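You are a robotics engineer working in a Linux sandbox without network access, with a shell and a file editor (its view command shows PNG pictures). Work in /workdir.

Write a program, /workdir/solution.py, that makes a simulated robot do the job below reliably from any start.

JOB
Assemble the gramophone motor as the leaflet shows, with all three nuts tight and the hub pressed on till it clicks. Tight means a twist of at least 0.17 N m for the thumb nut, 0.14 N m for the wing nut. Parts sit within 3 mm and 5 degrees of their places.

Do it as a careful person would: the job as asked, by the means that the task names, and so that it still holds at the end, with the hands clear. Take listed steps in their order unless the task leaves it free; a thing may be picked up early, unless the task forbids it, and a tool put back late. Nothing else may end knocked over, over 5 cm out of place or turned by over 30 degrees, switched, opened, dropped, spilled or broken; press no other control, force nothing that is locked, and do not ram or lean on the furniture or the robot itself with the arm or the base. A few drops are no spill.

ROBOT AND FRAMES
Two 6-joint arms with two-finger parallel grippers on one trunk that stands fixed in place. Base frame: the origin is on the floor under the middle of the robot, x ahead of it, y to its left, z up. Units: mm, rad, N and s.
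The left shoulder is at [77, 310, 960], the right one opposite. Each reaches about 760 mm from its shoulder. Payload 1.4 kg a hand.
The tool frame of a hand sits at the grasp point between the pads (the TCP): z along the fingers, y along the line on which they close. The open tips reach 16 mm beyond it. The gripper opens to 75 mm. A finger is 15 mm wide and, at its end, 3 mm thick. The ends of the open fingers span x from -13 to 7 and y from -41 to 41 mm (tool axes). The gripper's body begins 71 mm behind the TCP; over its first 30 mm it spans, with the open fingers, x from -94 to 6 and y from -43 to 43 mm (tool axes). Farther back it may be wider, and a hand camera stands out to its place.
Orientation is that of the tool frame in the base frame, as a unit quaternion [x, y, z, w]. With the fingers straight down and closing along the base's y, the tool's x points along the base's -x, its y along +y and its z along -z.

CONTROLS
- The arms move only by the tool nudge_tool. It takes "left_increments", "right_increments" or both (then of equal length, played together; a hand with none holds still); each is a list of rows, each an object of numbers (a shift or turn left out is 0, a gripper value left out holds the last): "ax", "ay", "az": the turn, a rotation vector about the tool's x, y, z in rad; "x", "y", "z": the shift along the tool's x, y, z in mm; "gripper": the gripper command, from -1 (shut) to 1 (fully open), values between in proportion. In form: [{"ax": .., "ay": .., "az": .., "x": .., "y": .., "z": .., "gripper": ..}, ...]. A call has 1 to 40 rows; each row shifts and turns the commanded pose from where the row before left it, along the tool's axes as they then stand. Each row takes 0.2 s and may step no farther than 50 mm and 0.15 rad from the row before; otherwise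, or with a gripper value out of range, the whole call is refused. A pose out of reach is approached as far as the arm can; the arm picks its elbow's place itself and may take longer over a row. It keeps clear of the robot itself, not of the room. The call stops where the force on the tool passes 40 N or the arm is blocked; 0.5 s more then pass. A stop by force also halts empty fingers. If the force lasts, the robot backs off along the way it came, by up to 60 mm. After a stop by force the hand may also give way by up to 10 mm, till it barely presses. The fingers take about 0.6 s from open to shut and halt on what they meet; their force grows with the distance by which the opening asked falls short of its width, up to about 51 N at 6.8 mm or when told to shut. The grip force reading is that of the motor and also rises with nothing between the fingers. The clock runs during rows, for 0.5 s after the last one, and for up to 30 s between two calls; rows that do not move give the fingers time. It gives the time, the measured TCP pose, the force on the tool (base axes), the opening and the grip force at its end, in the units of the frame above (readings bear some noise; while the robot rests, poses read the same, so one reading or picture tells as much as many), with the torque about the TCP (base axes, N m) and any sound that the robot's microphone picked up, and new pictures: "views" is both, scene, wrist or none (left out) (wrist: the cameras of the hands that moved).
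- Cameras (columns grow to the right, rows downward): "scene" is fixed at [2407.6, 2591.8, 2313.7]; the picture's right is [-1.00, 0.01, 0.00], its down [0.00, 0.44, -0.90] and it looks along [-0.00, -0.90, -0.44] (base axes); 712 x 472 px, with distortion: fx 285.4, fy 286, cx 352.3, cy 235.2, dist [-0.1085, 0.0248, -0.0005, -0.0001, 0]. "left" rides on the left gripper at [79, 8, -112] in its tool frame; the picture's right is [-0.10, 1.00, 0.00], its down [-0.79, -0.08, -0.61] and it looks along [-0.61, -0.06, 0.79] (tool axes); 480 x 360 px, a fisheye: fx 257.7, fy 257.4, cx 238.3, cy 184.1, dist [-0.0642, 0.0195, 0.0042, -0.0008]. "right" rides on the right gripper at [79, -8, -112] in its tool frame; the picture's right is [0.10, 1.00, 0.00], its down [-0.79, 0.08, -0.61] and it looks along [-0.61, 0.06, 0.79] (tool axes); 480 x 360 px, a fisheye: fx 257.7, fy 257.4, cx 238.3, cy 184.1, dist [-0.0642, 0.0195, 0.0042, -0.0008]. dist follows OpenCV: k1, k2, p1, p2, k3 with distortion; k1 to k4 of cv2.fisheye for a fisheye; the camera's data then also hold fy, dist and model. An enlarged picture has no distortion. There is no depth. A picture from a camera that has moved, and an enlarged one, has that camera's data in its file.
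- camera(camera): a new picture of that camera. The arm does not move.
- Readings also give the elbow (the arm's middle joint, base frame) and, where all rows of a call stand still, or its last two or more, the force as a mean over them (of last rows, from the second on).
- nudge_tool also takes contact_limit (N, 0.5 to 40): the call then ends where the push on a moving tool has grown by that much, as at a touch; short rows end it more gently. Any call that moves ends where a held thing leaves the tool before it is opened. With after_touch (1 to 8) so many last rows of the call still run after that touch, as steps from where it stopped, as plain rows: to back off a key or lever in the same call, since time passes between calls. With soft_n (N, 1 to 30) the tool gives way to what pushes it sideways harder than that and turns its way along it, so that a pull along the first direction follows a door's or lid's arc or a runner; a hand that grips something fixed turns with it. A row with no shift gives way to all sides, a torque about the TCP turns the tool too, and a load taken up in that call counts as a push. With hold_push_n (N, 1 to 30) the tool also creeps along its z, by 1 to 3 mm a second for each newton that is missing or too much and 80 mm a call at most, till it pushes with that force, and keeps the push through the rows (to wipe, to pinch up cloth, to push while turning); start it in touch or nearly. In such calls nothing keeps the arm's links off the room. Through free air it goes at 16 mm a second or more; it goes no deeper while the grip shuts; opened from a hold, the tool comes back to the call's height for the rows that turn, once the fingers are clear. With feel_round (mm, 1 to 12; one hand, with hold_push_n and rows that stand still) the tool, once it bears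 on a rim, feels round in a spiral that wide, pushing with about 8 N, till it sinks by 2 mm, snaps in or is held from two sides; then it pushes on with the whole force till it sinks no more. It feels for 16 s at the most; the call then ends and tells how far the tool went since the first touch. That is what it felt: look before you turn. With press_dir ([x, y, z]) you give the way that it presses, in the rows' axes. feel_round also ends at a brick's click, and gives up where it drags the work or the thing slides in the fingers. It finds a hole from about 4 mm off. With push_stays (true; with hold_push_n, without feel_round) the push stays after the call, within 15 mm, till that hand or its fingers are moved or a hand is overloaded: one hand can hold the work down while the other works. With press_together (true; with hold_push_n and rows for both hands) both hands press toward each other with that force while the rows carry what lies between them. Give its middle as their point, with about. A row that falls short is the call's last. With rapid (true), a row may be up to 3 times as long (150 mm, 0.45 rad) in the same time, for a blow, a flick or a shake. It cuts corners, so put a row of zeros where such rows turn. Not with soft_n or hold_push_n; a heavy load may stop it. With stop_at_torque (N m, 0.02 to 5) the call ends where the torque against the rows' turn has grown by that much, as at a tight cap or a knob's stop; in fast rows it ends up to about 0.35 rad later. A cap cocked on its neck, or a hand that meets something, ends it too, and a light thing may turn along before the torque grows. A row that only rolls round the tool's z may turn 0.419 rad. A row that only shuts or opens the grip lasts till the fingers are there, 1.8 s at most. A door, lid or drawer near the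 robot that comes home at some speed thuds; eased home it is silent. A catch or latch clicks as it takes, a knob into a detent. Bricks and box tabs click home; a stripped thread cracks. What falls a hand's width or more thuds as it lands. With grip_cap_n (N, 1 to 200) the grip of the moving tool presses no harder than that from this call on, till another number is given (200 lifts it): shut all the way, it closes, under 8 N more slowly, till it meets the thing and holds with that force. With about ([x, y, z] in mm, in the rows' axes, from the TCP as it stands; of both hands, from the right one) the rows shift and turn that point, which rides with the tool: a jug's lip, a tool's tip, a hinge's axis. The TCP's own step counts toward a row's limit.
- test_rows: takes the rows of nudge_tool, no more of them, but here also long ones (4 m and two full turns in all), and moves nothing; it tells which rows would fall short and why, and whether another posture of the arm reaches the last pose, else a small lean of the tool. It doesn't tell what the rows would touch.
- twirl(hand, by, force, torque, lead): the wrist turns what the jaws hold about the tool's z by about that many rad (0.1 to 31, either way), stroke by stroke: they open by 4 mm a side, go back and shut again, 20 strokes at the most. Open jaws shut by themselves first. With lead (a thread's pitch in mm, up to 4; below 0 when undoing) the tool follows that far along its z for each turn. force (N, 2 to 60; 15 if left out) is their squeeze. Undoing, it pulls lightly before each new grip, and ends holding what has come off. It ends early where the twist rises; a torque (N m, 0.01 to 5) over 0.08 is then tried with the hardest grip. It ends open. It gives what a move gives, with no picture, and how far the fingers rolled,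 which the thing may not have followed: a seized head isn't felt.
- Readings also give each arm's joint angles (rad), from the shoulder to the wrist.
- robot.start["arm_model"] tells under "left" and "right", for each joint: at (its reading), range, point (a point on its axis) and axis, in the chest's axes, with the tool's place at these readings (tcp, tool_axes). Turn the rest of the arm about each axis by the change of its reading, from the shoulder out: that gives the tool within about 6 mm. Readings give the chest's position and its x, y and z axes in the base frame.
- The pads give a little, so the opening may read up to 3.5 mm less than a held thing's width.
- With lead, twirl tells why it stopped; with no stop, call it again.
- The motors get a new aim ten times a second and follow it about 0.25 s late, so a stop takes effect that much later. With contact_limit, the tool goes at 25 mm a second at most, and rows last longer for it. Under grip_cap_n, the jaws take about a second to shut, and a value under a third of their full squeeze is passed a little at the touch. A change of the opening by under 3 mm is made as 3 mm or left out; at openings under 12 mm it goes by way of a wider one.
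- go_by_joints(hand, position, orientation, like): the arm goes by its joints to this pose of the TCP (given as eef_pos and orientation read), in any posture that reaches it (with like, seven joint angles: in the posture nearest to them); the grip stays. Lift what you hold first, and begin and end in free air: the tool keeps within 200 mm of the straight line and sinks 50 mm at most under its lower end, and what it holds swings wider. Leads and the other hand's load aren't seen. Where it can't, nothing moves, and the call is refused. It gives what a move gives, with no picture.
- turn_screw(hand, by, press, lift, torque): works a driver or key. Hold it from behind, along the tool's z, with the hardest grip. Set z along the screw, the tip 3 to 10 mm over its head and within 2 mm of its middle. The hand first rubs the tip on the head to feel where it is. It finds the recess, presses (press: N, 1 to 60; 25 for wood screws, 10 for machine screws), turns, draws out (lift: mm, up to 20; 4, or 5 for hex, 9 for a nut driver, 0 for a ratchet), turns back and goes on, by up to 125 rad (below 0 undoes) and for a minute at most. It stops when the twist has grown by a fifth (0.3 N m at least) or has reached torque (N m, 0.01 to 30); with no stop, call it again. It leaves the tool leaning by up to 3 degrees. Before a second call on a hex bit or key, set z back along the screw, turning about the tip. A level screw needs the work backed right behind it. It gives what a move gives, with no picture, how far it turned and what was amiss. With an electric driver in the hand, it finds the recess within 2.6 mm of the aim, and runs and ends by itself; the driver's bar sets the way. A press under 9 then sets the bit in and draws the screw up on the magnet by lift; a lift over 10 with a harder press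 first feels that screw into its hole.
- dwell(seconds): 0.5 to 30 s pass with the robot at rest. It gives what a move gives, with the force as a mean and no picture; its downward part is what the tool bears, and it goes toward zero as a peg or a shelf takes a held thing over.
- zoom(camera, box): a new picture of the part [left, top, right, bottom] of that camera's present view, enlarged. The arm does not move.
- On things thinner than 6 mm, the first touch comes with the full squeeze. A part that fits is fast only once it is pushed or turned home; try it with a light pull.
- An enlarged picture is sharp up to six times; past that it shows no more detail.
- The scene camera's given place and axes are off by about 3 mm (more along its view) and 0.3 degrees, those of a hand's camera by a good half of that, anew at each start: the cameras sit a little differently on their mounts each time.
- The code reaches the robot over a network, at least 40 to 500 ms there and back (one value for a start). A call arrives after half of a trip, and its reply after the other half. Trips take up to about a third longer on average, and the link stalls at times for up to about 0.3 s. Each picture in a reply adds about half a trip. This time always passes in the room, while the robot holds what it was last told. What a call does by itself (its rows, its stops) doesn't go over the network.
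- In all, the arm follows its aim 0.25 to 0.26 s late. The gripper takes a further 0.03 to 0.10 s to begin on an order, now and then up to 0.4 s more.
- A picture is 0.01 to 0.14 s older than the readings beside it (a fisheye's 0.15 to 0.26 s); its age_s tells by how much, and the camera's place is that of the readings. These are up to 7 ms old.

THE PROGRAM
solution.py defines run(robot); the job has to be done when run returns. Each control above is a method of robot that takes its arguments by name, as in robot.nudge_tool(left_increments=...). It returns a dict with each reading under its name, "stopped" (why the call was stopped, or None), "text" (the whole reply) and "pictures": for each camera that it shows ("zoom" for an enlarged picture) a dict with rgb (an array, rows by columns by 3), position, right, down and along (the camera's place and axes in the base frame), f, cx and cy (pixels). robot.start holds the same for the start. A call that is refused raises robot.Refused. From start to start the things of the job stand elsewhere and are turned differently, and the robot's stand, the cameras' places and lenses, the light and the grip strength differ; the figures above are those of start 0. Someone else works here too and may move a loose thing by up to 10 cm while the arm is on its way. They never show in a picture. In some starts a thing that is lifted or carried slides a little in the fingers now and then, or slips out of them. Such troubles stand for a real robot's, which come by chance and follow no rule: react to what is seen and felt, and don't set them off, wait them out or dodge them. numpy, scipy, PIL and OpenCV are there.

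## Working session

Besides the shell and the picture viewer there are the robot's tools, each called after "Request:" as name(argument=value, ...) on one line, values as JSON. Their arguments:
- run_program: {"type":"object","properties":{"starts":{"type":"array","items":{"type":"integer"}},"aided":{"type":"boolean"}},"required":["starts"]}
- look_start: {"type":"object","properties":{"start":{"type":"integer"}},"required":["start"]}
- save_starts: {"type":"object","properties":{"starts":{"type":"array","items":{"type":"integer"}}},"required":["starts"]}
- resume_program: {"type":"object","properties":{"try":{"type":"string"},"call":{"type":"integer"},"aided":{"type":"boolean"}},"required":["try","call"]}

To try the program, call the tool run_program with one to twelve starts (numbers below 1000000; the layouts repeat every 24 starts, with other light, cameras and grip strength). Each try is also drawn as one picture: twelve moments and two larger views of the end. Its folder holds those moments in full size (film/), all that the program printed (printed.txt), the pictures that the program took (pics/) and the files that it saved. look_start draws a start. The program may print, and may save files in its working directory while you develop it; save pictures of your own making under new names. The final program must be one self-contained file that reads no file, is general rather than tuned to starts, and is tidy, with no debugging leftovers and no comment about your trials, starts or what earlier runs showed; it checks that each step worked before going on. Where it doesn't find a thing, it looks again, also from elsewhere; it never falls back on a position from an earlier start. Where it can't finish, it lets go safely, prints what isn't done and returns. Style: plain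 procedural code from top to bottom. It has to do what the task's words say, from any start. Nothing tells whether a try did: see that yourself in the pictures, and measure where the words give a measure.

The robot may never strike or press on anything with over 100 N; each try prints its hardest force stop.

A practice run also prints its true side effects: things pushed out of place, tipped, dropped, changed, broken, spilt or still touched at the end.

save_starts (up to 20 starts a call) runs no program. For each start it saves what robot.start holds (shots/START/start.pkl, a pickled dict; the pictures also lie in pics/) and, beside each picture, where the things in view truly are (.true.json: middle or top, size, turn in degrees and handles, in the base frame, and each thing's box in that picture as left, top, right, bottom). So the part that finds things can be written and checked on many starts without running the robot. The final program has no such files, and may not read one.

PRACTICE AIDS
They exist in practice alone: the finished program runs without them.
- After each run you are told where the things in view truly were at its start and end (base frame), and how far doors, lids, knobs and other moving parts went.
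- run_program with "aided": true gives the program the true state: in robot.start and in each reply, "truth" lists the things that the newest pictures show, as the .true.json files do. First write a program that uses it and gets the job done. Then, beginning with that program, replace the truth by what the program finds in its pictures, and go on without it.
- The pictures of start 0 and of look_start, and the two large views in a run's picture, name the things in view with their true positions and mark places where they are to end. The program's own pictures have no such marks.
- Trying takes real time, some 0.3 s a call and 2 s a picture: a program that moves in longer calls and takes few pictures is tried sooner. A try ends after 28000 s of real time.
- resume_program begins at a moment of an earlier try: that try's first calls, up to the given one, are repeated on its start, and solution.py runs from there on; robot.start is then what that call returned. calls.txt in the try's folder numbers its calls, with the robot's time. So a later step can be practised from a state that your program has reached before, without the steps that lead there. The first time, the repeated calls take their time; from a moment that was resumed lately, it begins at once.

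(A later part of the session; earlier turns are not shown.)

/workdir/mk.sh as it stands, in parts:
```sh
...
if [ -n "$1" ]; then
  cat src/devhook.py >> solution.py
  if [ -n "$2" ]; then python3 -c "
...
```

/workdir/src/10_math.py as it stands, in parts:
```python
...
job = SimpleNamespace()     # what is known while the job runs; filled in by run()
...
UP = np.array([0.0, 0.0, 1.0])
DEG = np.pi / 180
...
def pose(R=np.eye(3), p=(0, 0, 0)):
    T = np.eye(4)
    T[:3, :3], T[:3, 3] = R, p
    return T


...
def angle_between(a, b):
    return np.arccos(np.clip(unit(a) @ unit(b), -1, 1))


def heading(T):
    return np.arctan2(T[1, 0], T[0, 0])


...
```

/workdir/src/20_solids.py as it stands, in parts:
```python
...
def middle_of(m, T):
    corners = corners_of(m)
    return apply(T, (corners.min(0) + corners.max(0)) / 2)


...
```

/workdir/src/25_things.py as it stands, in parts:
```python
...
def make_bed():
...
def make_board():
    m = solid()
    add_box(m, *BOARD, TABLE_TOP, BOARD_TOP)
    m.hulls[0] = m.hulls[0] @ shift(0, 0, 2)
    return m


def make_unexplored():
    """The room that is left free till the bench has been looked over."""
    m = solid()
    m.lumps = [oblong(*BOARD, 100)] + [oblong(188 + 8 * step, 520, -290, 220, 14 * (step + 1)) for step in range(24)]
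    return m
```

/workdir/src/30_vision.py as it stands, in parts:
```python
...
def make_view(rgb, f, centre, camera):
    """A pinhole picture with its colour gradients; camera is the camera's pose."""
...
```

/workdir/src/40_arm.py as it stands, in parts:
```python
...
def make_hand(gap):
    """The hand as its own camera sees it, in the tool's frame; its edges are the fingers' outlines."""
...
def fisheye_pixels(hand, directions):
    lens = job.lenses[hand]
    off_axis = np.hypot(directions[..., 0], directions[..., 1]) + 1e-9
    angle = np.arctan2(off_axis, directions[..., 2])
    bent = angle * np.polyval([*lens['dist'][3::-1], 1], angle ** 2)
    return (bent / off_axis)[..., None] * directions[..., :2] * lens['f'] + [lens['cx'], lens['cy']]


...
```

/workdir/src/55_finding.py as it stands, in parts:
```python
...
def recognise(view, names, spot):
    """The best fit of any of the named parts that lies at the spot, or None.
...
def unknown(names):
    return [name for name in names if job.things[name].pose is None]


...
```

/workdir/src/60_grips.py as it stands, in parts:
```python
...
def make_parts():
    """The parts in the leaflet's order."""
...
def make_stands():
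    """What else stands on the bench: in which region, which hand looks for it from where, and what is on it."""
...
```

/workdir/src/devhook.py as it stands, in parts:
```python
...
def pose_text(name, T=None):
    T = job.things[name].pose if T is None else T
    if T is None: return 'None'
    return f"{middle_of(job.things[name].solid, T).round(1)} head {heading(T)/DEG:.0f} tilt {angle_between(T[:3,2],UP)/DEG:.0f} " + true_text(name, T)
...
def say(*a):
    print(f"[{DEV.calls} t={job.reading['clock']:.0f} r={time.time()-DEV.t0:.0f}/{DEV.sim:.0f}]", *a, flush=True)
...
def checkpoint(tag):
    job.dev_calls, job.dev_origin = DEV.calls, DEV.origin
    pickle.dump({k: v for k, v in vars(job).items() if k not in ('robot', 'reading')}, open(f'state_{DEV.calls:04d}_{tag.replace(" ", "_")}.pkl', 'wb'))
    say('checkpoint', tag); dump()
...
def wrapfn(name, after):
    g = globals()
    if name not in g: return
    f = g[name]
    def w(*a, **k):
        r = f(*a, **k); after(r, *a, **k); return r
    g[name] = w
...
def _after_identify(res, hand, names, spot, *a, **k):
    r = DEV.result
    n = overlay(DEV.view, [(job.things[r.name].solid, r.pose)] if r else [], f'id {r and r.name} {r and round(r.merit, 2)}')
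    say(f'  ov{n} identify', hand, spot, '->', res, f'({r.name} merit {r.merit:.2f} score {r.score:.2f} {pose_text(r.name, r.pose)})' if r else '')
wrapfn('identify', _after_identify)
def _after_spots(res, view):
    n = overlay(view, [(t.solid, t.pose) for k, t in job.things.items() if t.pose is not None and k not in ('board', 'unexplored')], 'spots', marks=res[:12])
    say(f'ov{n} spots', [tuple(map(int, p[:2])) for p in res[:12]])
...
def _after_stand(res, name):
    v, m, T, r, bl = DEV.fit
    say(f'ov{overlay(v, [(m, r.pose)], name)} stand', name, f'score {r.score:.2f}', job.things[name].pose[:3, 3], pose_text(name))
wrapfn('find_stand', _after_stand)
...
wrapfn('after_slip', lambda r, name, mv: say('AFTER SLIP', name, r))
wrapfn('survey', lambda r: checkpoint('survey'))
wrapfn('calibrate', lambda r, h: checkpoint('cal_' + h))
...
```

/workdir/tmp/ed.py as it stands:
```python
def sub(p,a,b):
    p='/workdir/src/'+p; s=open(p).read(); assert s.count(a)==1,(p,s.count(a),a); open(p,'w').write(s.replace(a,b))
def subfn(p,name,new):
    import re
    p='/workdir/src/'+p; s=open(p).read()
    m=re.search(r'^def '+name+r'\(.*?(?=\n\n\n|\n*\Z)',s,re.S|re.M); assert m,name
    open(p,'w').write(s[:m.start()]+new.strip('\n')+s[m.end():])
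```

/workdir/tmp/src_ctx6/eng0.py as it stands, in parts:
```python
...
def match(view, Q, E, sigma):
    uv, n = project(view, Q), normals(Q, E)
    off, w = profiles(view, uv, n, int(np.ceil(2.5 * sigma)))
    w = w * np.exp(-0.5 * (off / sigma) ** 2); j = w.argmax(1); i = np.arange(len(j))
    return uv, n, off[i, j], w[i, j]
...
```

```bash
cd /workdir && python3 - <<'E'
exec(open('tmp/ed.py').read())
sub('devhook.py',"""    say(f'  ov{n} identify', hand, spot, '->', res, f'({r.name}""","""    say(f'  ov{n} identify', hand, names if len(names) < 3 else len(names), spot, '->', res is not None, f'({r.name}""")
sub('devhook.py',"def _after_spots(res, view):","def _after_spots(res, view, on_plates):")
sub('devhook.py',"""stand', name, f'score {r.score:.2f}', job.things[name].pose[:3, 3], pose_text(name))""","""stand', name, res, f'score {r.score:.2f}', pose_text(name))""")
sub('devhook.py',"wrapfn('survey', lambda r: checkpoint('survey'))","""def before(name, fn):
    g = globals()
    if name not in g: return
    f = g[name]
    def w(*a, **k):
        fn(*a, **k); return f(*a, **k)
    g[name] = w
before('find_again', lambda name, point: say('FIND', name, point))
before('rake', lambda name, *a: say('RAKE', name, pose_text(name)))
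before('lay_aside', lambda *a: say('ASIDE', job.held.name))
wrapfn('survey', lambda r: checkpoint('survey'))""")
E
cat > tmp/f35.py <<'E'
exec(open('/workdir/tmp/dev.py').read())
import re
TRUE_NAMES = {'barrel': 'spring barrel', 'spindle': 'turntable spindle', 'brake': 'speed brake', 'left pillar': 'pillar', 'right pillar': 'pillar', 'bridge': 'motor bridge',
              'left thumb nut': 'thumb nut', 'right thumb nut': 'thumb nut', 'ratchet': 'ratchet wheel', 'hub': 'turntable hub'}
_L={}
def log(run):
    if run not in _L: _L[run]=pickle.load(open(f'/workdir/runs/{run}/log.pkl','rb'))['pics']
    return _L[run]
def origin(run):
    for p in log(run):
        for t in p['truth'] or []:
            if t['name']=='motor bed': return np.array([t['centre'][0],t['centre'][1],752.])
def base_things():
    parts, stands = make_parts(), make_stands()
    job.parts, job.stands, job.things = list(parts), list(stands), {**parts, **stands}
    for name, m in (('bed', make_bed()), ('board', make_board()), ('unexplored', make_unexplored())):
        job.things[name] = SimpleNamespace(solid=m, pose=np.eye(4), fixed=name == 'bed')
    job.unex=job.things['unexplored']
base_things()
def load(run,call,mirror=False):
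    p=[p for p in log(run) if p['call']==call][0]
    job.things['unexplored']=job.unex
    for n in list(job.things):
        if n in p['poses']: job.things[n].pose,job.things[n].fixed=p['poses'][n]
        else: del job.things[n]
    if p['wide']:
        import json
        raw=cv2.imread(f'/workdir/runs/{run}/pics/{call:03d}_{p["hand"]}.png')[:,:,::-1]
        j=json.load(open(f'/workdir/runs/{run}/pics/{call:03d}_{p["hand"]}.json'))
        job.lenses={p['hand']:j}
        f, centre = 330.0, (560.0, 300.0)
        u, v = np.meshgrid(np.arange(1120.0), np.arange(520.0))
        source = fisheye_pixels(p['hand'], np.dstack([u - centre[0], v - centre[1], np.full(u.shape, f)]))
        rgb = cv2.remap(np.ascontiguousarray(raw), source.astype(np.float32), None, cv2.INTER_CUBIC, borderMode=cv2.BORDER_REPLICATE)
    else: rgb=np.ascontiguousarray(cv2.imread(f'/workdir/runs/{run}/pics/{call:03d}_zoom.png')[:,:,::-1])
    view=make_view(rgb,p['f'],p['centre'],p['camera']); view.tool=p['tool']; view.hand=p['hand']
    view.blockers=[(make_hand(p['gap']),view.tool)]
    if p['wide']:
        fm=source-(239.5,179.5); view.keep*=(abs(fm)<(238,178)).all(2)&(np.linalg.norm(fm,axis=2)<262)
    view.truth=p['truth']; view.O=origin(run)
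    return view
def truth_of(view,name,c):
    ts=[t for t in view.truth or [] if t['name']==TRUE_NAMES.get(name,name)]
    if not ts: return 'unseen'
    t=min(ts,key=lambda t:np.linalg.norm(t['centre']-view.O-c))
    return f"d {(t['centre']-view.O-c).round(0)} yaw {t['yaw']} tilt {t['tilt']}"
def ids(run):
    out=[]
    for l in open(f'/workdir/runs/{run}/printed.txt'):
        m=re.match(r'\[(\d+) .*identify (left|right) .*?\[\s*([-\d. ]+)\] -> (.*)',l)
        if m: out.append((int(m[1]),np.array(m[3].split(),float),m[4].strip()))
    return out
E
grep -h "identify" runs/035_start29/printed.txt | cut -c1-250; for d in runs/035*; do grep -c identify $d/printed.txt; done
```

```text
[47 t=87 r=159/87]   ov23 identify right [ 100. -318.    0.] -> ratchet (ratchet merit 0.42 score 0.62 [  56.4 -333.4   20.1] head 150 tilt 90 TRUE [ 72. 303.   4.] d [ 16. 636. -16.] yaw 5.0 tilt 0)
[50 t=104 r=214/100]   ov25 identify right [-146.   66.    0.] -> None (left thumb nut merit 0.13 score 0.22 [-155.4   78.1   -2.3] head 2 tilt 0 TRUE [-137.   38.    7.] d [ 18. -40.   9.] yaw 124.0 tilt 0)
[51 t=104 r=261/111]   ov26 identify right [-164.   70.    0.] -> None (left thumb nut merit 0.17 score 0.31 [-155.2   70.8   -2.3] head -2 tilt 31 TRUE [-137.   38.    7.] d [ 18. -33.   9.] yaw 124.0 tilt 0)
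[52 t=104 r=316/120]   ov27 identify right [-130. -136.    0.] -> wing nut (wing nut merit 0.42 score 0.45 [-113.5 -139.1    8.2] head -31 tilt 90 TRUE [-113. -140.    8.] d [ 1. -1. -0.] yaw -26.0 tilt 90)
[55 t=146 r=374/139]   ov29 identify right [-166.   74.    0.] -> pawl (pawl merit 0.55 score 0.59 [-155.5   72.7   -6.8] head -15 tilt 0 TRUE [-154.   76.   -7.] d [ 2.  3. -0.] yaw 88.0 tilt 0)
[56 t=146 r=408/150]   ov30 identify right [-142.   32.    0.] -> left thumb nut (left thumb nut merit 0.39 score 0.39 [-139.1   35.8    7.3] head -3 tilt 0 TRUE [-137.   38.    7.] d [ 2.  2. -0.] yaw 124.0 tilt 0)
[57 t=146 r=423/158]   ov31 identify right [   2. -160.    0.] -> None (right thumb nut merit 0.08 score 0.10 [  -2.9 -153.8   12.1] head 178 tilt 90 TRUE [-137.   38.    7.] d [-134.  192.   -5.] yaw 124.0 tilt 0)
[58 t=146 r=439/162]   ov32 identify right [  98. -164.    0.] -> None (right thumb nut merit -0.04 score 0.20 [  81.9 -177.2   13.2] head 153 tilt 136 TRUE [-137.   38.    7.] d [-219.  215.   -6.] yaw 124.0 tilt 0)
[59 t=146 r=455/166]   ov33 identify right [ 130. -160.    0.] -> None (right thumb nut merit -0.39 score 0.10 [ 139.7 -160.9   13.3] head -77 tilt 136 TRUE [-137.   38.    7.] d [-277.  199.   -6.] yaw 124.0 tilt 0)
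[63 t=187 r=481/178]   ov35 identify left [130. 200.   0.] -> barrel (barrel merit 0.47 score 0.47 [106.  199.7  16.5] head 160 tilt 0 TRUE [105. 200.  16.] d [-1.  0. -0.] yaw -90.0 tilt 0)
[64 t=187 r=498/182]   ov36 identify left [152.  56.   0.] -> hub (hub merit 0.73 score 0.73 [129.9  73.   16.3] head -1 tilt 1 TRUE [129.  74.  16.] d [-1.  1. -0.] yaw 95.0 tilt 0)
[65 t=187 r=507/188]   ov37 identify left [214. 208.   0.] -> None (right thumb nut merit -0.39 score 0.30 [173.4 197.1  -1.1] head 174 tilt 47 TRUE [-93. 219.   7.] d [-266.   22.    8.] yaw 75.0 tilt 0)
[66 t=187 r=517/191]   ov38 identify left [224. 182.   0.] -> None (right thumb nut merit 0.19 score 0.25 [245.  152.9  -4.9] head 7 tilt 0 TRUE [-93. 219.   7.] d [-338.   66.   12.] yaw 75.0 tilt 0)
[67 t=187 r=523/194]   ov39 identify left [214.  82.   0.] -> None (right thumb nut merit -0.04 score 0.23 [268.1  79.7  -4.8] head 16 tilt 0 TRUE [-93. 219.   7.] d [-361.  139.   12.] yaw 75.0 tilt 0)
[70 t=207 r=538/202]   ov41 identify left [ 76. 300.   0.] -> None 
[71 t=207 r=546/204]   ov42 identify left [214. 210.   0.] -> None (right thumb nut merit 0.03 score 0.41 [216.5 195.8  -1.7] head 150 tilt 44 TRUE [-93. 219.   7.] d [-310.   23.    9.] yaw 75.0 tilt 0)
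[72 t=207 r=554/208]   ov43 identify left [156. 388.   0.] -> None (right thumb nut merit -0.04 score 0.19 [140.5 403.3   1.6] head -157 tilt 108 TRUE [-93. 219.   7.] d [-234. -184.    5.] yaw 75.0 tilt 0)
[75 t=218 r=566/215]   ov45 identify left [ 74. 302.   0.] -> None (right thumb nut merit -0.17 score 0.25 [ 52.5 299.6  12.2] head 167 tilt 64 TRUE [-93. 219.   7.] d [-145.  -81.   -5.] yaw 75.0 tilt 0)
[76 t=218 r=572/218]   ov46 identify left [-96. 214.   0.] -> right thumb nut (right thumb nut merit 0.62 score 0.63 [-95.1 218.5   7.3] head 87 tilt 1 TRUE [-93. 219.   7.] d [ 2.  1. -0.] yaw 75.0 tilt 0)
[78 t=227 r=586/225]   ov47 identify left [105.96 199.71  16.46] -> barrel (barrel merit 0.50 score 0.50 [106.  197.9  16.5] head 161 tilt 0 TRUE [105. 200.  16.] d [-1.  2. -1.] yaw -90.0 tilt 0)
[268 t=546 r=1402/1010]   ov105 identify left [-95.09 218.46   7.29] -> left thumb nut (left thumb nut merit 0.59 score 0.59 [-93.5 221.2   7.4] head 1 tilt 1 TRUE [-93. 219.   7.] d [ 0. -2. -0.] yaw 75.0 tilt 0)
[324 t=690 r=1885/1486]   ov115 identify right [-139.07   35.77    7.29] -> right thumb nut (right thumb nut merit 0.54 score 0.56 [-138.4   36.5    7. ] head 2 tilt 0 TRUE [-137.   38.    7.] d [1. 2. 0.] yaw 124.0 tilt 0)
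[388 t=839 r=2367/1958]   ov127 identify right [-155.51   72.66   -6.76] -> pawl (pawl merit 0.51 score 0.66 [-146.4   70.3    5.1] head -15 tilt 1 TRUE [-154.   76.   -7.] d [ -8.   6. -12.] yaw 88.0 tilt 0)
[395 t=851 r=2389/1976]   ov129 identify right [-146.45   70.31    5.07] -> pawl (pawl merit 0.50 score 0.64 [-147.1   71.1    5.2] head -15 tilt 1 TRUE [-154.   76.   -7.] d [ -7.   5. -12.] yaw 88.0 tilt 0)
[405 t=868 r=2416/2000]   ov131 identify right [-147.22   70.72    0.04] -> pawl (pawl merit 0.42 score 0.60 [-147.9   69.3    5.2] head -9 tilt 0 TRUE [-155.   75.   -7.] d [ -7.   6. -12.] yaw 95.0 tilt 0)
[415 t=893 r=2454/2033]   ov133 identify left [-149.49   69.55    6.16] -> pawl (pawl merit 0.51 score 0.63 [-155.2   75.9   -6.9] head -9 tilt 0 TRUE [-155.   75.   -7.] d [ 0. -1. -0.] yaw 95.0 tilt 0)
[431 t=926 r=2518/2093]   ov136 identify right [-99.   76.5   5. ] -> pawl (pawl merit 0.75 score 0.76 [-100.3   73.2    5.5] head -90 tilt 1 TRUE [-98.  76.   5.] d [ 2.  3. -1.] yaw 13.0 tilt 0)
[455 t=966 r=2634/2206]   ov143 identify right [  56.39 -333.36   20.13] -> None 
[458 t=972 r=2645/2216]   ov145 identify right [  32. -254.    0.] -> None (ratchet merit -0.01 score 0.35 [  -8.9 -281.6   20.2] head -147 tilt 106 TRUE [ 72. 303.   4.] d [ 81. 585. -16.] yaw 5.0 tilt 0)
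[459 t=972 r=2649/2218]   ov146 identify right [ 114. -178.    0.] -> None (ratchet merit 0.05 score 0.23 [  93.5 -190.7   20.3] head -144 tilt 90 TRUE [ 72. 303.   4.] d [-21. 494. -16.] yaw 5.0 tilt 0)
[460 t=972 r=2652/2221]   ov147 identify right [  32. -190.    0.] -> None (ratchet merit -0.16 score 0.29 [  -1.2 -200.7   20.5] head -116 tilt 74 TRUE [ 72. 303.   4.] d [ 73. 504. -16.] yaw 5.0 tilt 0)
[463 t=979 r=2660/2227]   ov149 identify right [  30. -196.    0.] -> None (ratchet merit -0.34 score 0.34 [ -11.7 -222.7   20.5] head -141 tilt 68 TRUE [ 72. 303.   4.] d [ 84. 526. -16.] yaw 5.0 tilt 0)
[464 t=979 r=2664/2229]   ov150 identify right [ 114. -180.    0.] -> None (ratchet merit 0.15 score 0.24 [ 119.8 -175.7   20.3] head -150 tilt 90 TRUE [ 72. 303.   4.] d [-48. 479. -16.] yaw 5.0 tilt 0)
[467 t=986 r=2672/2236]   ov152 identify right [  32. -258.    0.] -> None (ratchet merit -0.04 score 0.29 [  -2.5 -248.7   20.8] head -145 tilt 74 TRUE [ 72. 303.   4.] d [ 74. 552. -17.] yaw 5.0 tilt 0)
[468 t=986 r=2676/2238]   ov153 identify right [  30. -196.    0.] -> None (ratchet merit 0.04 score 0.08 [  -2.7 -172.5   20.1] head -91 tilt 90 TRUE [ 72. 303.   4.] d [ 75. 476. -16.] yaw 5.0 tilt 0)
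[469 t=986 r=2681/2241]   ov154 identify right [ 128. -266.    0.] -> None (ratchet merit -0.09 score 0.23 [ 166.1 -269.7    5.4] head 6 tilt 46 TRUE [ 72. 303.   4.] d [-94. 573.  -1.] yaw 5.0 tilt 0)
[472 t=996 r=2691/2250]   ov156 identify right [  32. -254.    0.] -> None (ratchet merit -0.31 score 0.33 [  -7.6 -288.5   20.3] head -130 tilt 70 TRUE [ 72. 303.   4.] d [ 80. 592. -16.] yaw 5.0 tilt 0)
[473 t=996 r=2695/2252]   ov157 identify right [  32. -192.    0.] -> None (ratchet merit 0.12 score 0.21 [  37.  -187.1   20.2] head -123 tilt 90 TRUE [ 72. 303.   4.] d [ 35. 490. -16.] yaw 5.0 tilt 0)
[474 t=996 r=2698/2255]   ov158 identify right [ 116. -176.    0.] -> None (ratchet merit 0.17 score 0.25 [  95.5 -194.3   20.4] head -137 tilt 90 TRUE [ 72. 303.   4.] d [-24. 497. -16.] yaw 5.0 tilt 0)
[475 t=996 r=2704/2258]   ov159 identify right [   4. -372.    0.] -> None (ratchet merit 0.15 score 0.35 [  15.5 -365.5   20.2] head 179 tilt 91 TRUE [ 72. 303.   4.] d [ 56. 669. -16.] yaw 5.0 tilt 0)
[476 t=996 r=2710/2262]   ov160 identify right [ 116. -260.    0.] -> None (ratchet merit 0.03 score 0.25 [  95.8 -269.    20.4] head -153 tilt 90 TRUE [ 72. 303.   4.] d [-24. 572. -16.] yaw 5.0 tilt 0)
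[477 t=996 r=2715/2266]   ov161 identify right [ 136. -158.    0.] -> None (ratchet merit -0.69 score 0.26 [ 172.9 -129.6    5.1] head 5 tilt 45 TRUE [ 72. 303.   4.] d [-101.  433.   -1.] yaw 5.0 tilt 0)
[480 t=1012 r=2725/2274]   ov163 identify right [  30. -258.    0.] -> None (ratchet merit 0.09 score 0.38 [  -2.  -264.2   20.6] head -153 tilt 76 TRUE [ 72. 303.   4.] d [ 74. 567. -17.] yaw 5.0 tilt 0)
[481 t=1012 r=2729/2276]   ov164 identify right [  30. -196.    0.] -> None (ratchet merit 0.06 score 0.33 [  -2.  -206.9   20.7] head -136 tilt 76 TRUE [ 72. 303.   4.] d [ 74. 510. -17.] yaw 5.0 tilt 0)
[482 t=1012 r=2734/2279]   ov165 identify right [ 126. -264.    0.] -> None (ratchet merit -0.34 score 0.21 [ 167.4 -286.8    5.5] head -77 tilt 134 TRUE [ 72. 303.   4.] d [-95. 590.  -1.] yaw 5.0 tilt 0)
[483 t=1012 r=2739/2283]   ov166 identify right [   6. -146.    0.] -> None (ratchet merit -0.10 score 0.20 [  14.5 -156.3   20.2] head -136 tilt 113 TRUE [ 72. 303.   4.] d [ 58. 459. -16.] yaw 5.0 tilt 0)
[486 t=1023 r=2748/2290]   ov168 identify right [ 114. -178.    0.] -> None (ratchet merit 0.18 score 0.23 [  97.4 -191.8   20.4] head -134 tilt 90 TRUE [ 72. 303.   4.] d [-25. 495. -16.] yaw 5.0 tilt 0)
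[487 t=1023 r=2753/2293]   ov169 identify right [ 114. -262.    0.] -> None (ratchet merit 0.08 score 0.21 [  95.1 -266.4   20.3] head -162 tilt 90 TRUE [ 72. 303.   4.] d [-23. 569. -16.] yaw 5.0 tilt 0)
[490 t=1031 r=2760/2299]   ov171 identify right [  32. -256.    0.] -> None (ratchet merit -0.34 score 0.44 [ -11.7 -278.    19.9] head -151 tilt 118 TRUE [ 72. 303.   4.] d [ 84. 581. -16.] yaw 5.0 tilt 0)
[491 t=1031 r=2764/2302]   ov172 identify right [  30. -194.    0.] -> None (ratchet merit -0.05 score 0.36 [ -11.5 -210.1   19.9] head -136 tilt 63 TRUE [ 72. 303.   4.] d [ 84. 513. -16.] yaw 5.0 tilt 0)
[492 t=1031 r=2767/2304]   ov173 identify right [ 114. -178.    0.] -> None (ratchet merit 0.14 score 0.20 [ 121.7 -175.9   20.2] head -145 tilt 90 TRUE [ 72. 303.   4.] d [-50. 479. -16.] yaw 5.0 tilt 0)
[493 t=1031 r=2771/2306]   ov174 identify right [   0. -370.    0.] -> None 
[496 t=1041 r=2779/2313]   ov176 identify right [  28. -198.    0.] -> None (ratchet merit -0.17 score 0.52 [ -15.4 -218.    19.7] head -171 tilt 61 TRUE [ 72. 303.   4.] d [ 87. 521. -16.] yaw 5.0 tilt 0)
[497 t=1041 r=2783/2315]   ov177 identify right [  28. -260.    0.] -> None (ratchet merit -0.40 score 0.47 [ -16.3 -245.2   19.9] head -176 tilt 64 TRUE [ 72. 303.   4.] d [ 88. 548. -16.] yaw 5.0 tilt 0)
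[500 t=1048 r=2790/2322]   ov179 identify right [  28. -202.    0.] -> None 
[501 t=1048 r=2795/2324]   ov180 identify right [ 114. -186.    0.] -> None (ratchet merit -0.29 score 0.35 [ 103.3 -152.9   20.4] head 178 tilt 89 TRUE [ 72. 303.   4.] d [-31. 456. -16.] yaw 5.0 tilt 0)
[502 t=1048 r=2799/2327]   ov181 identify right [ 122. -280.    0.] -> None (ratchet merit -0.11 score 0.21 [  93.5 -254.7   20.1] head 138 tilt 90 TRUE [ 72. 303.   4.] d [-22. 558. -16.] yaw 5.0 tilt 0)
[505 t=1057 r=2808/2335]   ov183 identify right [   0. -158.    0.] -> None (ratchet merit 0.05 score 0.34 [   7.  -146.2   20.5] head 124 tilt 106 TRUE [ 72. 303.   4.] d [ 65. 449. -17.] yaw 5.0 tilt 0)
[506 t=1057 r=2812/2338]   ov184 identify right [  28. -206.    0.] -> None (ratchet merit -0.08 score 0.35 [ -15.9 -187.2   19.9] head 132 tilt 117 TRUE [ 72. 303.   4.] d [ 88. 490. -16.] yaw 5.0 tilt 0)
[507 t=1057 r=2816/2340]   ov185 identify right [  28. -268.    0.] -> None (ratchet merit 0.03 score 0.37 [ -16.1 -248.3   19.9] head 127 tilt 64 TRUE [ 72. 303.   4.] d [ 88. 551. -16.] yaw 5.0 tilt 0)
[508 t=1057 r=2819/2343]   ov186 identify right [ 110. -190.    0.] -> None (ratchet merit 0.11 score 0.23 [  87.2 -178.5   20.1] head 156 tilt 90 TRUE [ 72. 303.   4.] d [-15. 481. -16.] yaw 5.0 tilt 0)
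[509 t=1057 r=2824/2346]   ov187 identify right [ 130. -200.    0.] -> None (ratchet merit 0.03 score 0.28 [ 147.8 -201.2   16.3] head 1 tilt 41 TRUE [ 72. 303.   4.] d [-76. 504. -12.] yaw 5.0 tilt 0)
[512 t=1068 r=2832/2353]   ov189 identify right [   0. -162.    0.] -> None (ratchet merit 0.01 score 0.44 [  -0.2 -145.2   20.1] head 157 tilt 67 TRUE [ 72. 303.   4.] d [ 72. 448. -16.] yaw 5.0 tilt 0)
[513 t=1068 r=2836/2355]   ov190 identify right [  28. -208.    0.] -> None (ratchet merit -0.10 score 0.31 [ -17.4 -189.    19.6] head 132 tilt 119 TRUE [ 72. 303.   4.] d [ 89. 492. -16.] yaw 5.0 tilt 0)
[514 t=1068 r=2839/2358]   ov191 identify right [  28. -270.    0.] -> None 
[515 t=1068 r=2842/2360]   ov192 identify right [ 110. -192.    0.] -> None (ratchet merit 0.08 score 0.20 [  86.5 -176.5   20.2] head 150 tilt 90 TRUE [ 72. 303.   4.] d [-15. 480. -16.] yaw 5.0 tilt 0)
[519 t=1083 r=2857/2373]   ov194 identify left [214. 210.   0.] -> None (ratchet merit 0.15 score 0.25 [220.3 182.9   8.2] head -180 tilt 90 TRUE [ 72. 303.   4.] d [-148.  120.   -4.] yaw 5.0 tilt 0)
[520 t=1083 r=2861/2376]   ov195 identify left [222. 180.   0.] -> None (ratchet merit 0.01 score 0.29 [254.  168.8   2.9] head 176 tilt 145 TRUE [ 72. 303.   4.] d [-182.  134.    1.] yaw 5.0 tilt 0)
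[521 t=1083 r=2865/2379]   ov196 identify left [214.  82.   0.] -> None (ratchet merit -0.65 score 0.23 [265.1  55.9   3. ] head 174 tilt 145 TRUE [ 72. 303.   4.] d [-193.  247.    1.] yaw 5.0 tilt 0)
[522 t=1083 r=2869/2381]   ov197 identify left [210.  54.   0.] -> None (ratchet merit -0.04 score 0.14 [257.   43.1   8. ] head 162 tilt 90 TRUE [ 72. 303.   4.] d [-185.  260.   -4.] yaw 5.0 tilt 0)
[525 t=1094 r=2879/2389]   ov199 identify left [-138.  396.    0.] -> None 
[528 t=1098 r=2889/2397]   ov201 identify left [ 74. 302.   0.] -> ratchet (ratchet merit 0.51 score 0.52 [ 70.4 303.4   4.5] head -154 tilt 0 TRUE [ 72. 303.   4.] d [ 2. -0. -1.] yaw 5.0 tilt 0)
[530 t=1105 r=2898/2404]   ov202 identify left [ 70.36 303.41   4.52] -> ratchet (ratchet merit 0.50 score 0.50 [ 73.  303.8   4.4] head -165 tilt 0 TRUE [ 72. 303.   4.] d [-1. -1. -0.] yaw 5.0 tilt 0)
[553 t=1147 r=2999/2498]   ov209 identify right [-113.55 -139.1     8.16] -> wing nut (wing nut merit 0.47 score 0.52 [-110.7 -140.9    8.3] head -25 tilt 90 TRUE [-112. -141.    8.] d [-1. -0. -0.] yaw -26.0 tilt 90)
42
19
74
177
40
15
16
24
```

```bash
cd /workdir && cat > tmp/t35.py <<'E'
exec(open('/workdir/tmp/f35.py').read())
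for run in sys.argv[1:]:
    run,_,only=run.partition(':'); only=[int(x) for x in only.split(',')] if only else None
    run='035_start'+run if '_' not in run else run
    for call,spot,old in ids(run):
        if only and call not in only: continue
        view=load(run,call); names=unknown(job.parts)
        if not names: names=[min(job.parts,key=lambda n:np.linalg.norm(middle_of(job.things[n].solid,job.things[n].pose)-spot))]
        if 'right thumb nut' in names and 'left thumb nut' in names: names.remove('right thumb nut')
        t=time.time(); r=recognise(view,names,spot); t=time.time()-t
        o=re.match(r'(.*?) \((.*?) merit (\S+)',old)
        print(run[-2:],call,len(names),f'{t:.0f}s', 'None' if r is None else f'{r.name} merit {r.merit:.2f} sc {r.score:.2f} {r.middle.round(0)} h {heading(r.pose)/DEG:.0f} t {angle_between(r.pose[:3,2],UP)/DEG:.0f} '+truth_of(view,r.name,r.middle),'| old',(o[2],o[3]) if o else None,flush=True)
E
export OMP_NUM_THREADS=1; (timeout 570 python3 tmp/t35.py 29 26 41 47 > tmp/o1.txt 2>&1 &) ; timeout 570 python3 tmp/t35.py 43 28 37 32 > tmp/o2.txt 2>&1; cat tmp/o1.txt tmp/o2.txt | awk '{ if ($0 ~ /merit 0\.[2-9]|merit 0\.1[5-9]|Error|Trace|File|old \(.*0\.[3-9]/) print }' | cut -c1-200; wc -l tmp/o1.txt tmp/o2.txt
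```

```text
Traceback (most recent call last):
  File "/workdir/tmp/t35.py", line 7, in <module>
  File "<string>", line 35, in load
TypeError: 'NoneType' object is not subscriptable
  0 tmp/o1.txt
  6 tmp/o2.txt
  6 total
```

```bash
cd /workdir && sleep 20; cat tmp/o1.txt; ls runs/035_start43/pics | head -40; ls runs/035_start43/pics | wc -l;  ls runs/035_start29/pics | wc -l; ls runs/035_start29/pics | tail; python3 -c "
import pickle
p=pickle.load(open('runs/035_start43/log.pkl','rb'))['pics']
print([x['call'] for x in p][:40])"; grep -m3 identify runs/035_start43/printed.txt
```

```text
29 47 6 12s ratchet merit 0.09 sc 0.24 [ 100. -295.   21.] h 176 t 122 d [-28. 598. -17.] yaw 5.0 tilt 0 | old ('ratchet', '0.42')
29 50 5 7s pawl merit -0.15 sc 0.21 [-154.   79.   -2.] h 81 t 72 d [-0. -3. -5.] yaw 88.0 tilt 0 | old ('left thumb nut', '0.13')
[ WARN:0@19.277] global loadsave.cpp:275 findDecoder imread_('/workdir/runs/035_start29/pics/051_zoom.png'): can't open/read file: check file path/integrity
Traceback (most recent call last):
  File "/workdir/tmp/t35.py", line 7, in <module>
    view=load(run,call); names=unknown(job.parts)
  File "<string>", line 35, in load
TypeError: 'NoneType' object is not subscriptable
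000_left.json
000_left.png
000_right.json
000_right.png
000_scene.json
000_scene.png
003_left.json
003_left.png
004_zoom.json
004_zoom.png
006_zoom.json
006_zoom.png
008_zoom.json
008_zoom.png
011_zoom.json
011_zoom.png
013_zoom.json
013_zoom.png
016_zoom.json
016_zoom.png
018_zoom.json
018_zoom.png
021_zoom.json
021_zoom.png
023_zoom.json
023_zoom.png
026_left.json
026_left.png
028_left.json
028_left.png
031_left.json
031_left.png
035_right.json
035_right.png
036_zoom.json
036_zoom.png
037_zoom.json
037_zoom.png
040_zoom.json
040_zoom.png
260
428
589_zoom.json
589_zoom.png
592_zoom.json
592_zoom.png
600_zoom.json
600_zoom.png
601_zoom.json
601_zoom.png
604_zoom.json
604_zoom.png
[3, 4, 5, 7, 9, 11, 13, 15, 17, 19, 21, 23, 25, 28, 29, 30, 32, 34, 36, 38, 40, 42, 44, 46, 48, 50, 51, 52, 53, 55, 56, 57, 58, 61, 62, 63, 64, 66, 67, 68]
[51 t=84 r=175/87]   ov24 identify right [-134. -238.    0.] -> left thumb nut (left thumb nut merit 0.40 score 0.54 [-134.1 -238.5    7. ] head 7 tilt 0 TRUE [-131. -239.    7.] d [ 3. -1.  0.] yaw 6.0 tilt 0)
[52 t=84 r=233/101]   ov25 identify right [-150.  -34.    0.] -> right thumb nut (right thumb nut merit 0.29 score 0.36 [-154.4  -45.2   -2.2] head 4 tilt 28 TRUE [-151.  -47.   -2.] d [ 3. -2.  0.] yaw 16.0 tilt 30)
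[53 t=84 r=282/114]   ov26 identify right [   0. -150.    0.] -> None (hub merit 0.13 score 0.24 [  33.  -190.9   24.4] head -175 tilt 90 TRUE [118.  42.  16.] d [ 85. 233.  -8.] yaw 178.0 tilt 0)
```

```bash
cd /workdir && head -12 runs/035_start43/calls.txt; tail -3 runs/035_start43/calls.txt; python3 -c "
import pickle,glob
for r in (43,29,26):
  p=pickle.load(open(f'runs/035_start{r}/log.pkl','rb'))['pics']
  f=[x for x in sorted(glob.glob(f'runs/035_start{r}/pics/*.png')) if '/000_' not in x]
  print(len(p),len(f),p[-1]['call'],f[-1])"; cat tmp/sv.py | head -30
```

```text
1 1.4 s nudge_tool
2 3.1 s nudge_tool
3 3.4 s camera
4 5.5 s zoom
5 6.3 s zoom
6 8.4 s nudge_tool
7 8.7 s zoom
8 11.5 s nudge_tool
9 11.8 s zoom
10 14.8 s nudge_tool
11 15.1 s zoom
12 18.4 s nudge_tool
410 855.9 s zoom
411 856.9 s zoom
412 862.4 s nudge_tool
127 127 411 runs/035_start43/pics/458_zoom.png
211 211 553 runs/035_start29/pics/604_zoom.png
131 131 309 runs/035_start26/pics/349_zoom.png
exec(open('/workdir/tmp/dev.py').read())
RUNS=('030_start17','030_start22','031_start4','031_start16')
def load(r):
    vars(job).update(pickle.load(open(glob.glob(f'/workdir/runs/{r}/state_*cal.pkl')[0],'rb')))
    job.things={'bed':SimpleNamespace(solid=make_bed(),pose=np.eye(4),fixed=True),'board':SimpleNamespace(solid=make_board(),pose=np.eye(4),fixed=False)}
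    job.things.update(make_parts()); job.things.update(make_stands())
    L=pickle.load(open(f'/workdir/runs/{r}/log.pkl','rb'))['pics']
    job.Y0=next(a['centre'][1] for a in job.truth if a['name']=='motor bed')
    return L
def view_of(p):
    rgb=p['rgb']; keep=1
    if rgb is None:
        f,centre=p['f'],p['centre']; u,v=np.meshgrid(np.arange(1120.0),np.arange(520.0))
        source=fisheye_pixels(p['hand'],np.dstack([u-centre[0],v-centre[1],np.full(u.shape,f)]))
        rgb=cv2.remap(p['raw'],source.astype(np.float32),None,cv2.INTER_CUBIC,borderMode=cv2.BORDER_REPLICATE)
        fm=source-(239.5,179.5); keep=(abs(fm)<(238,178)).all(2)&(np.linalg.norm(fm,axis=2)<262)
    v=make_view(rgb,p['f'],p['centre'],p['camera']); v.hand,v.tool=p['hand'],p['tool']; v.blockers=[(make_hand(p['gap']),v.tool)]; v.keep*=keep
    return v
LEAF={'030_start17':(205,-11,2.2),'030_start22':(205,-39,0),'031_start4':(208,-29,-2.6),'031_start16':(208,-1,0)}
def known(r):
    job.things['leaflet'].pose=shift(*LEAF[r][:2],-12)@spin(LEAF[r][2]*DEG)
    for n,T in (('peg board',shift(65,-260,0)),('bridge rest',shift(10,268,0))):
        job.things[n].pose=T
        for k,U in job.things[n].load.items(): job.things[k].pose=T@U
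```

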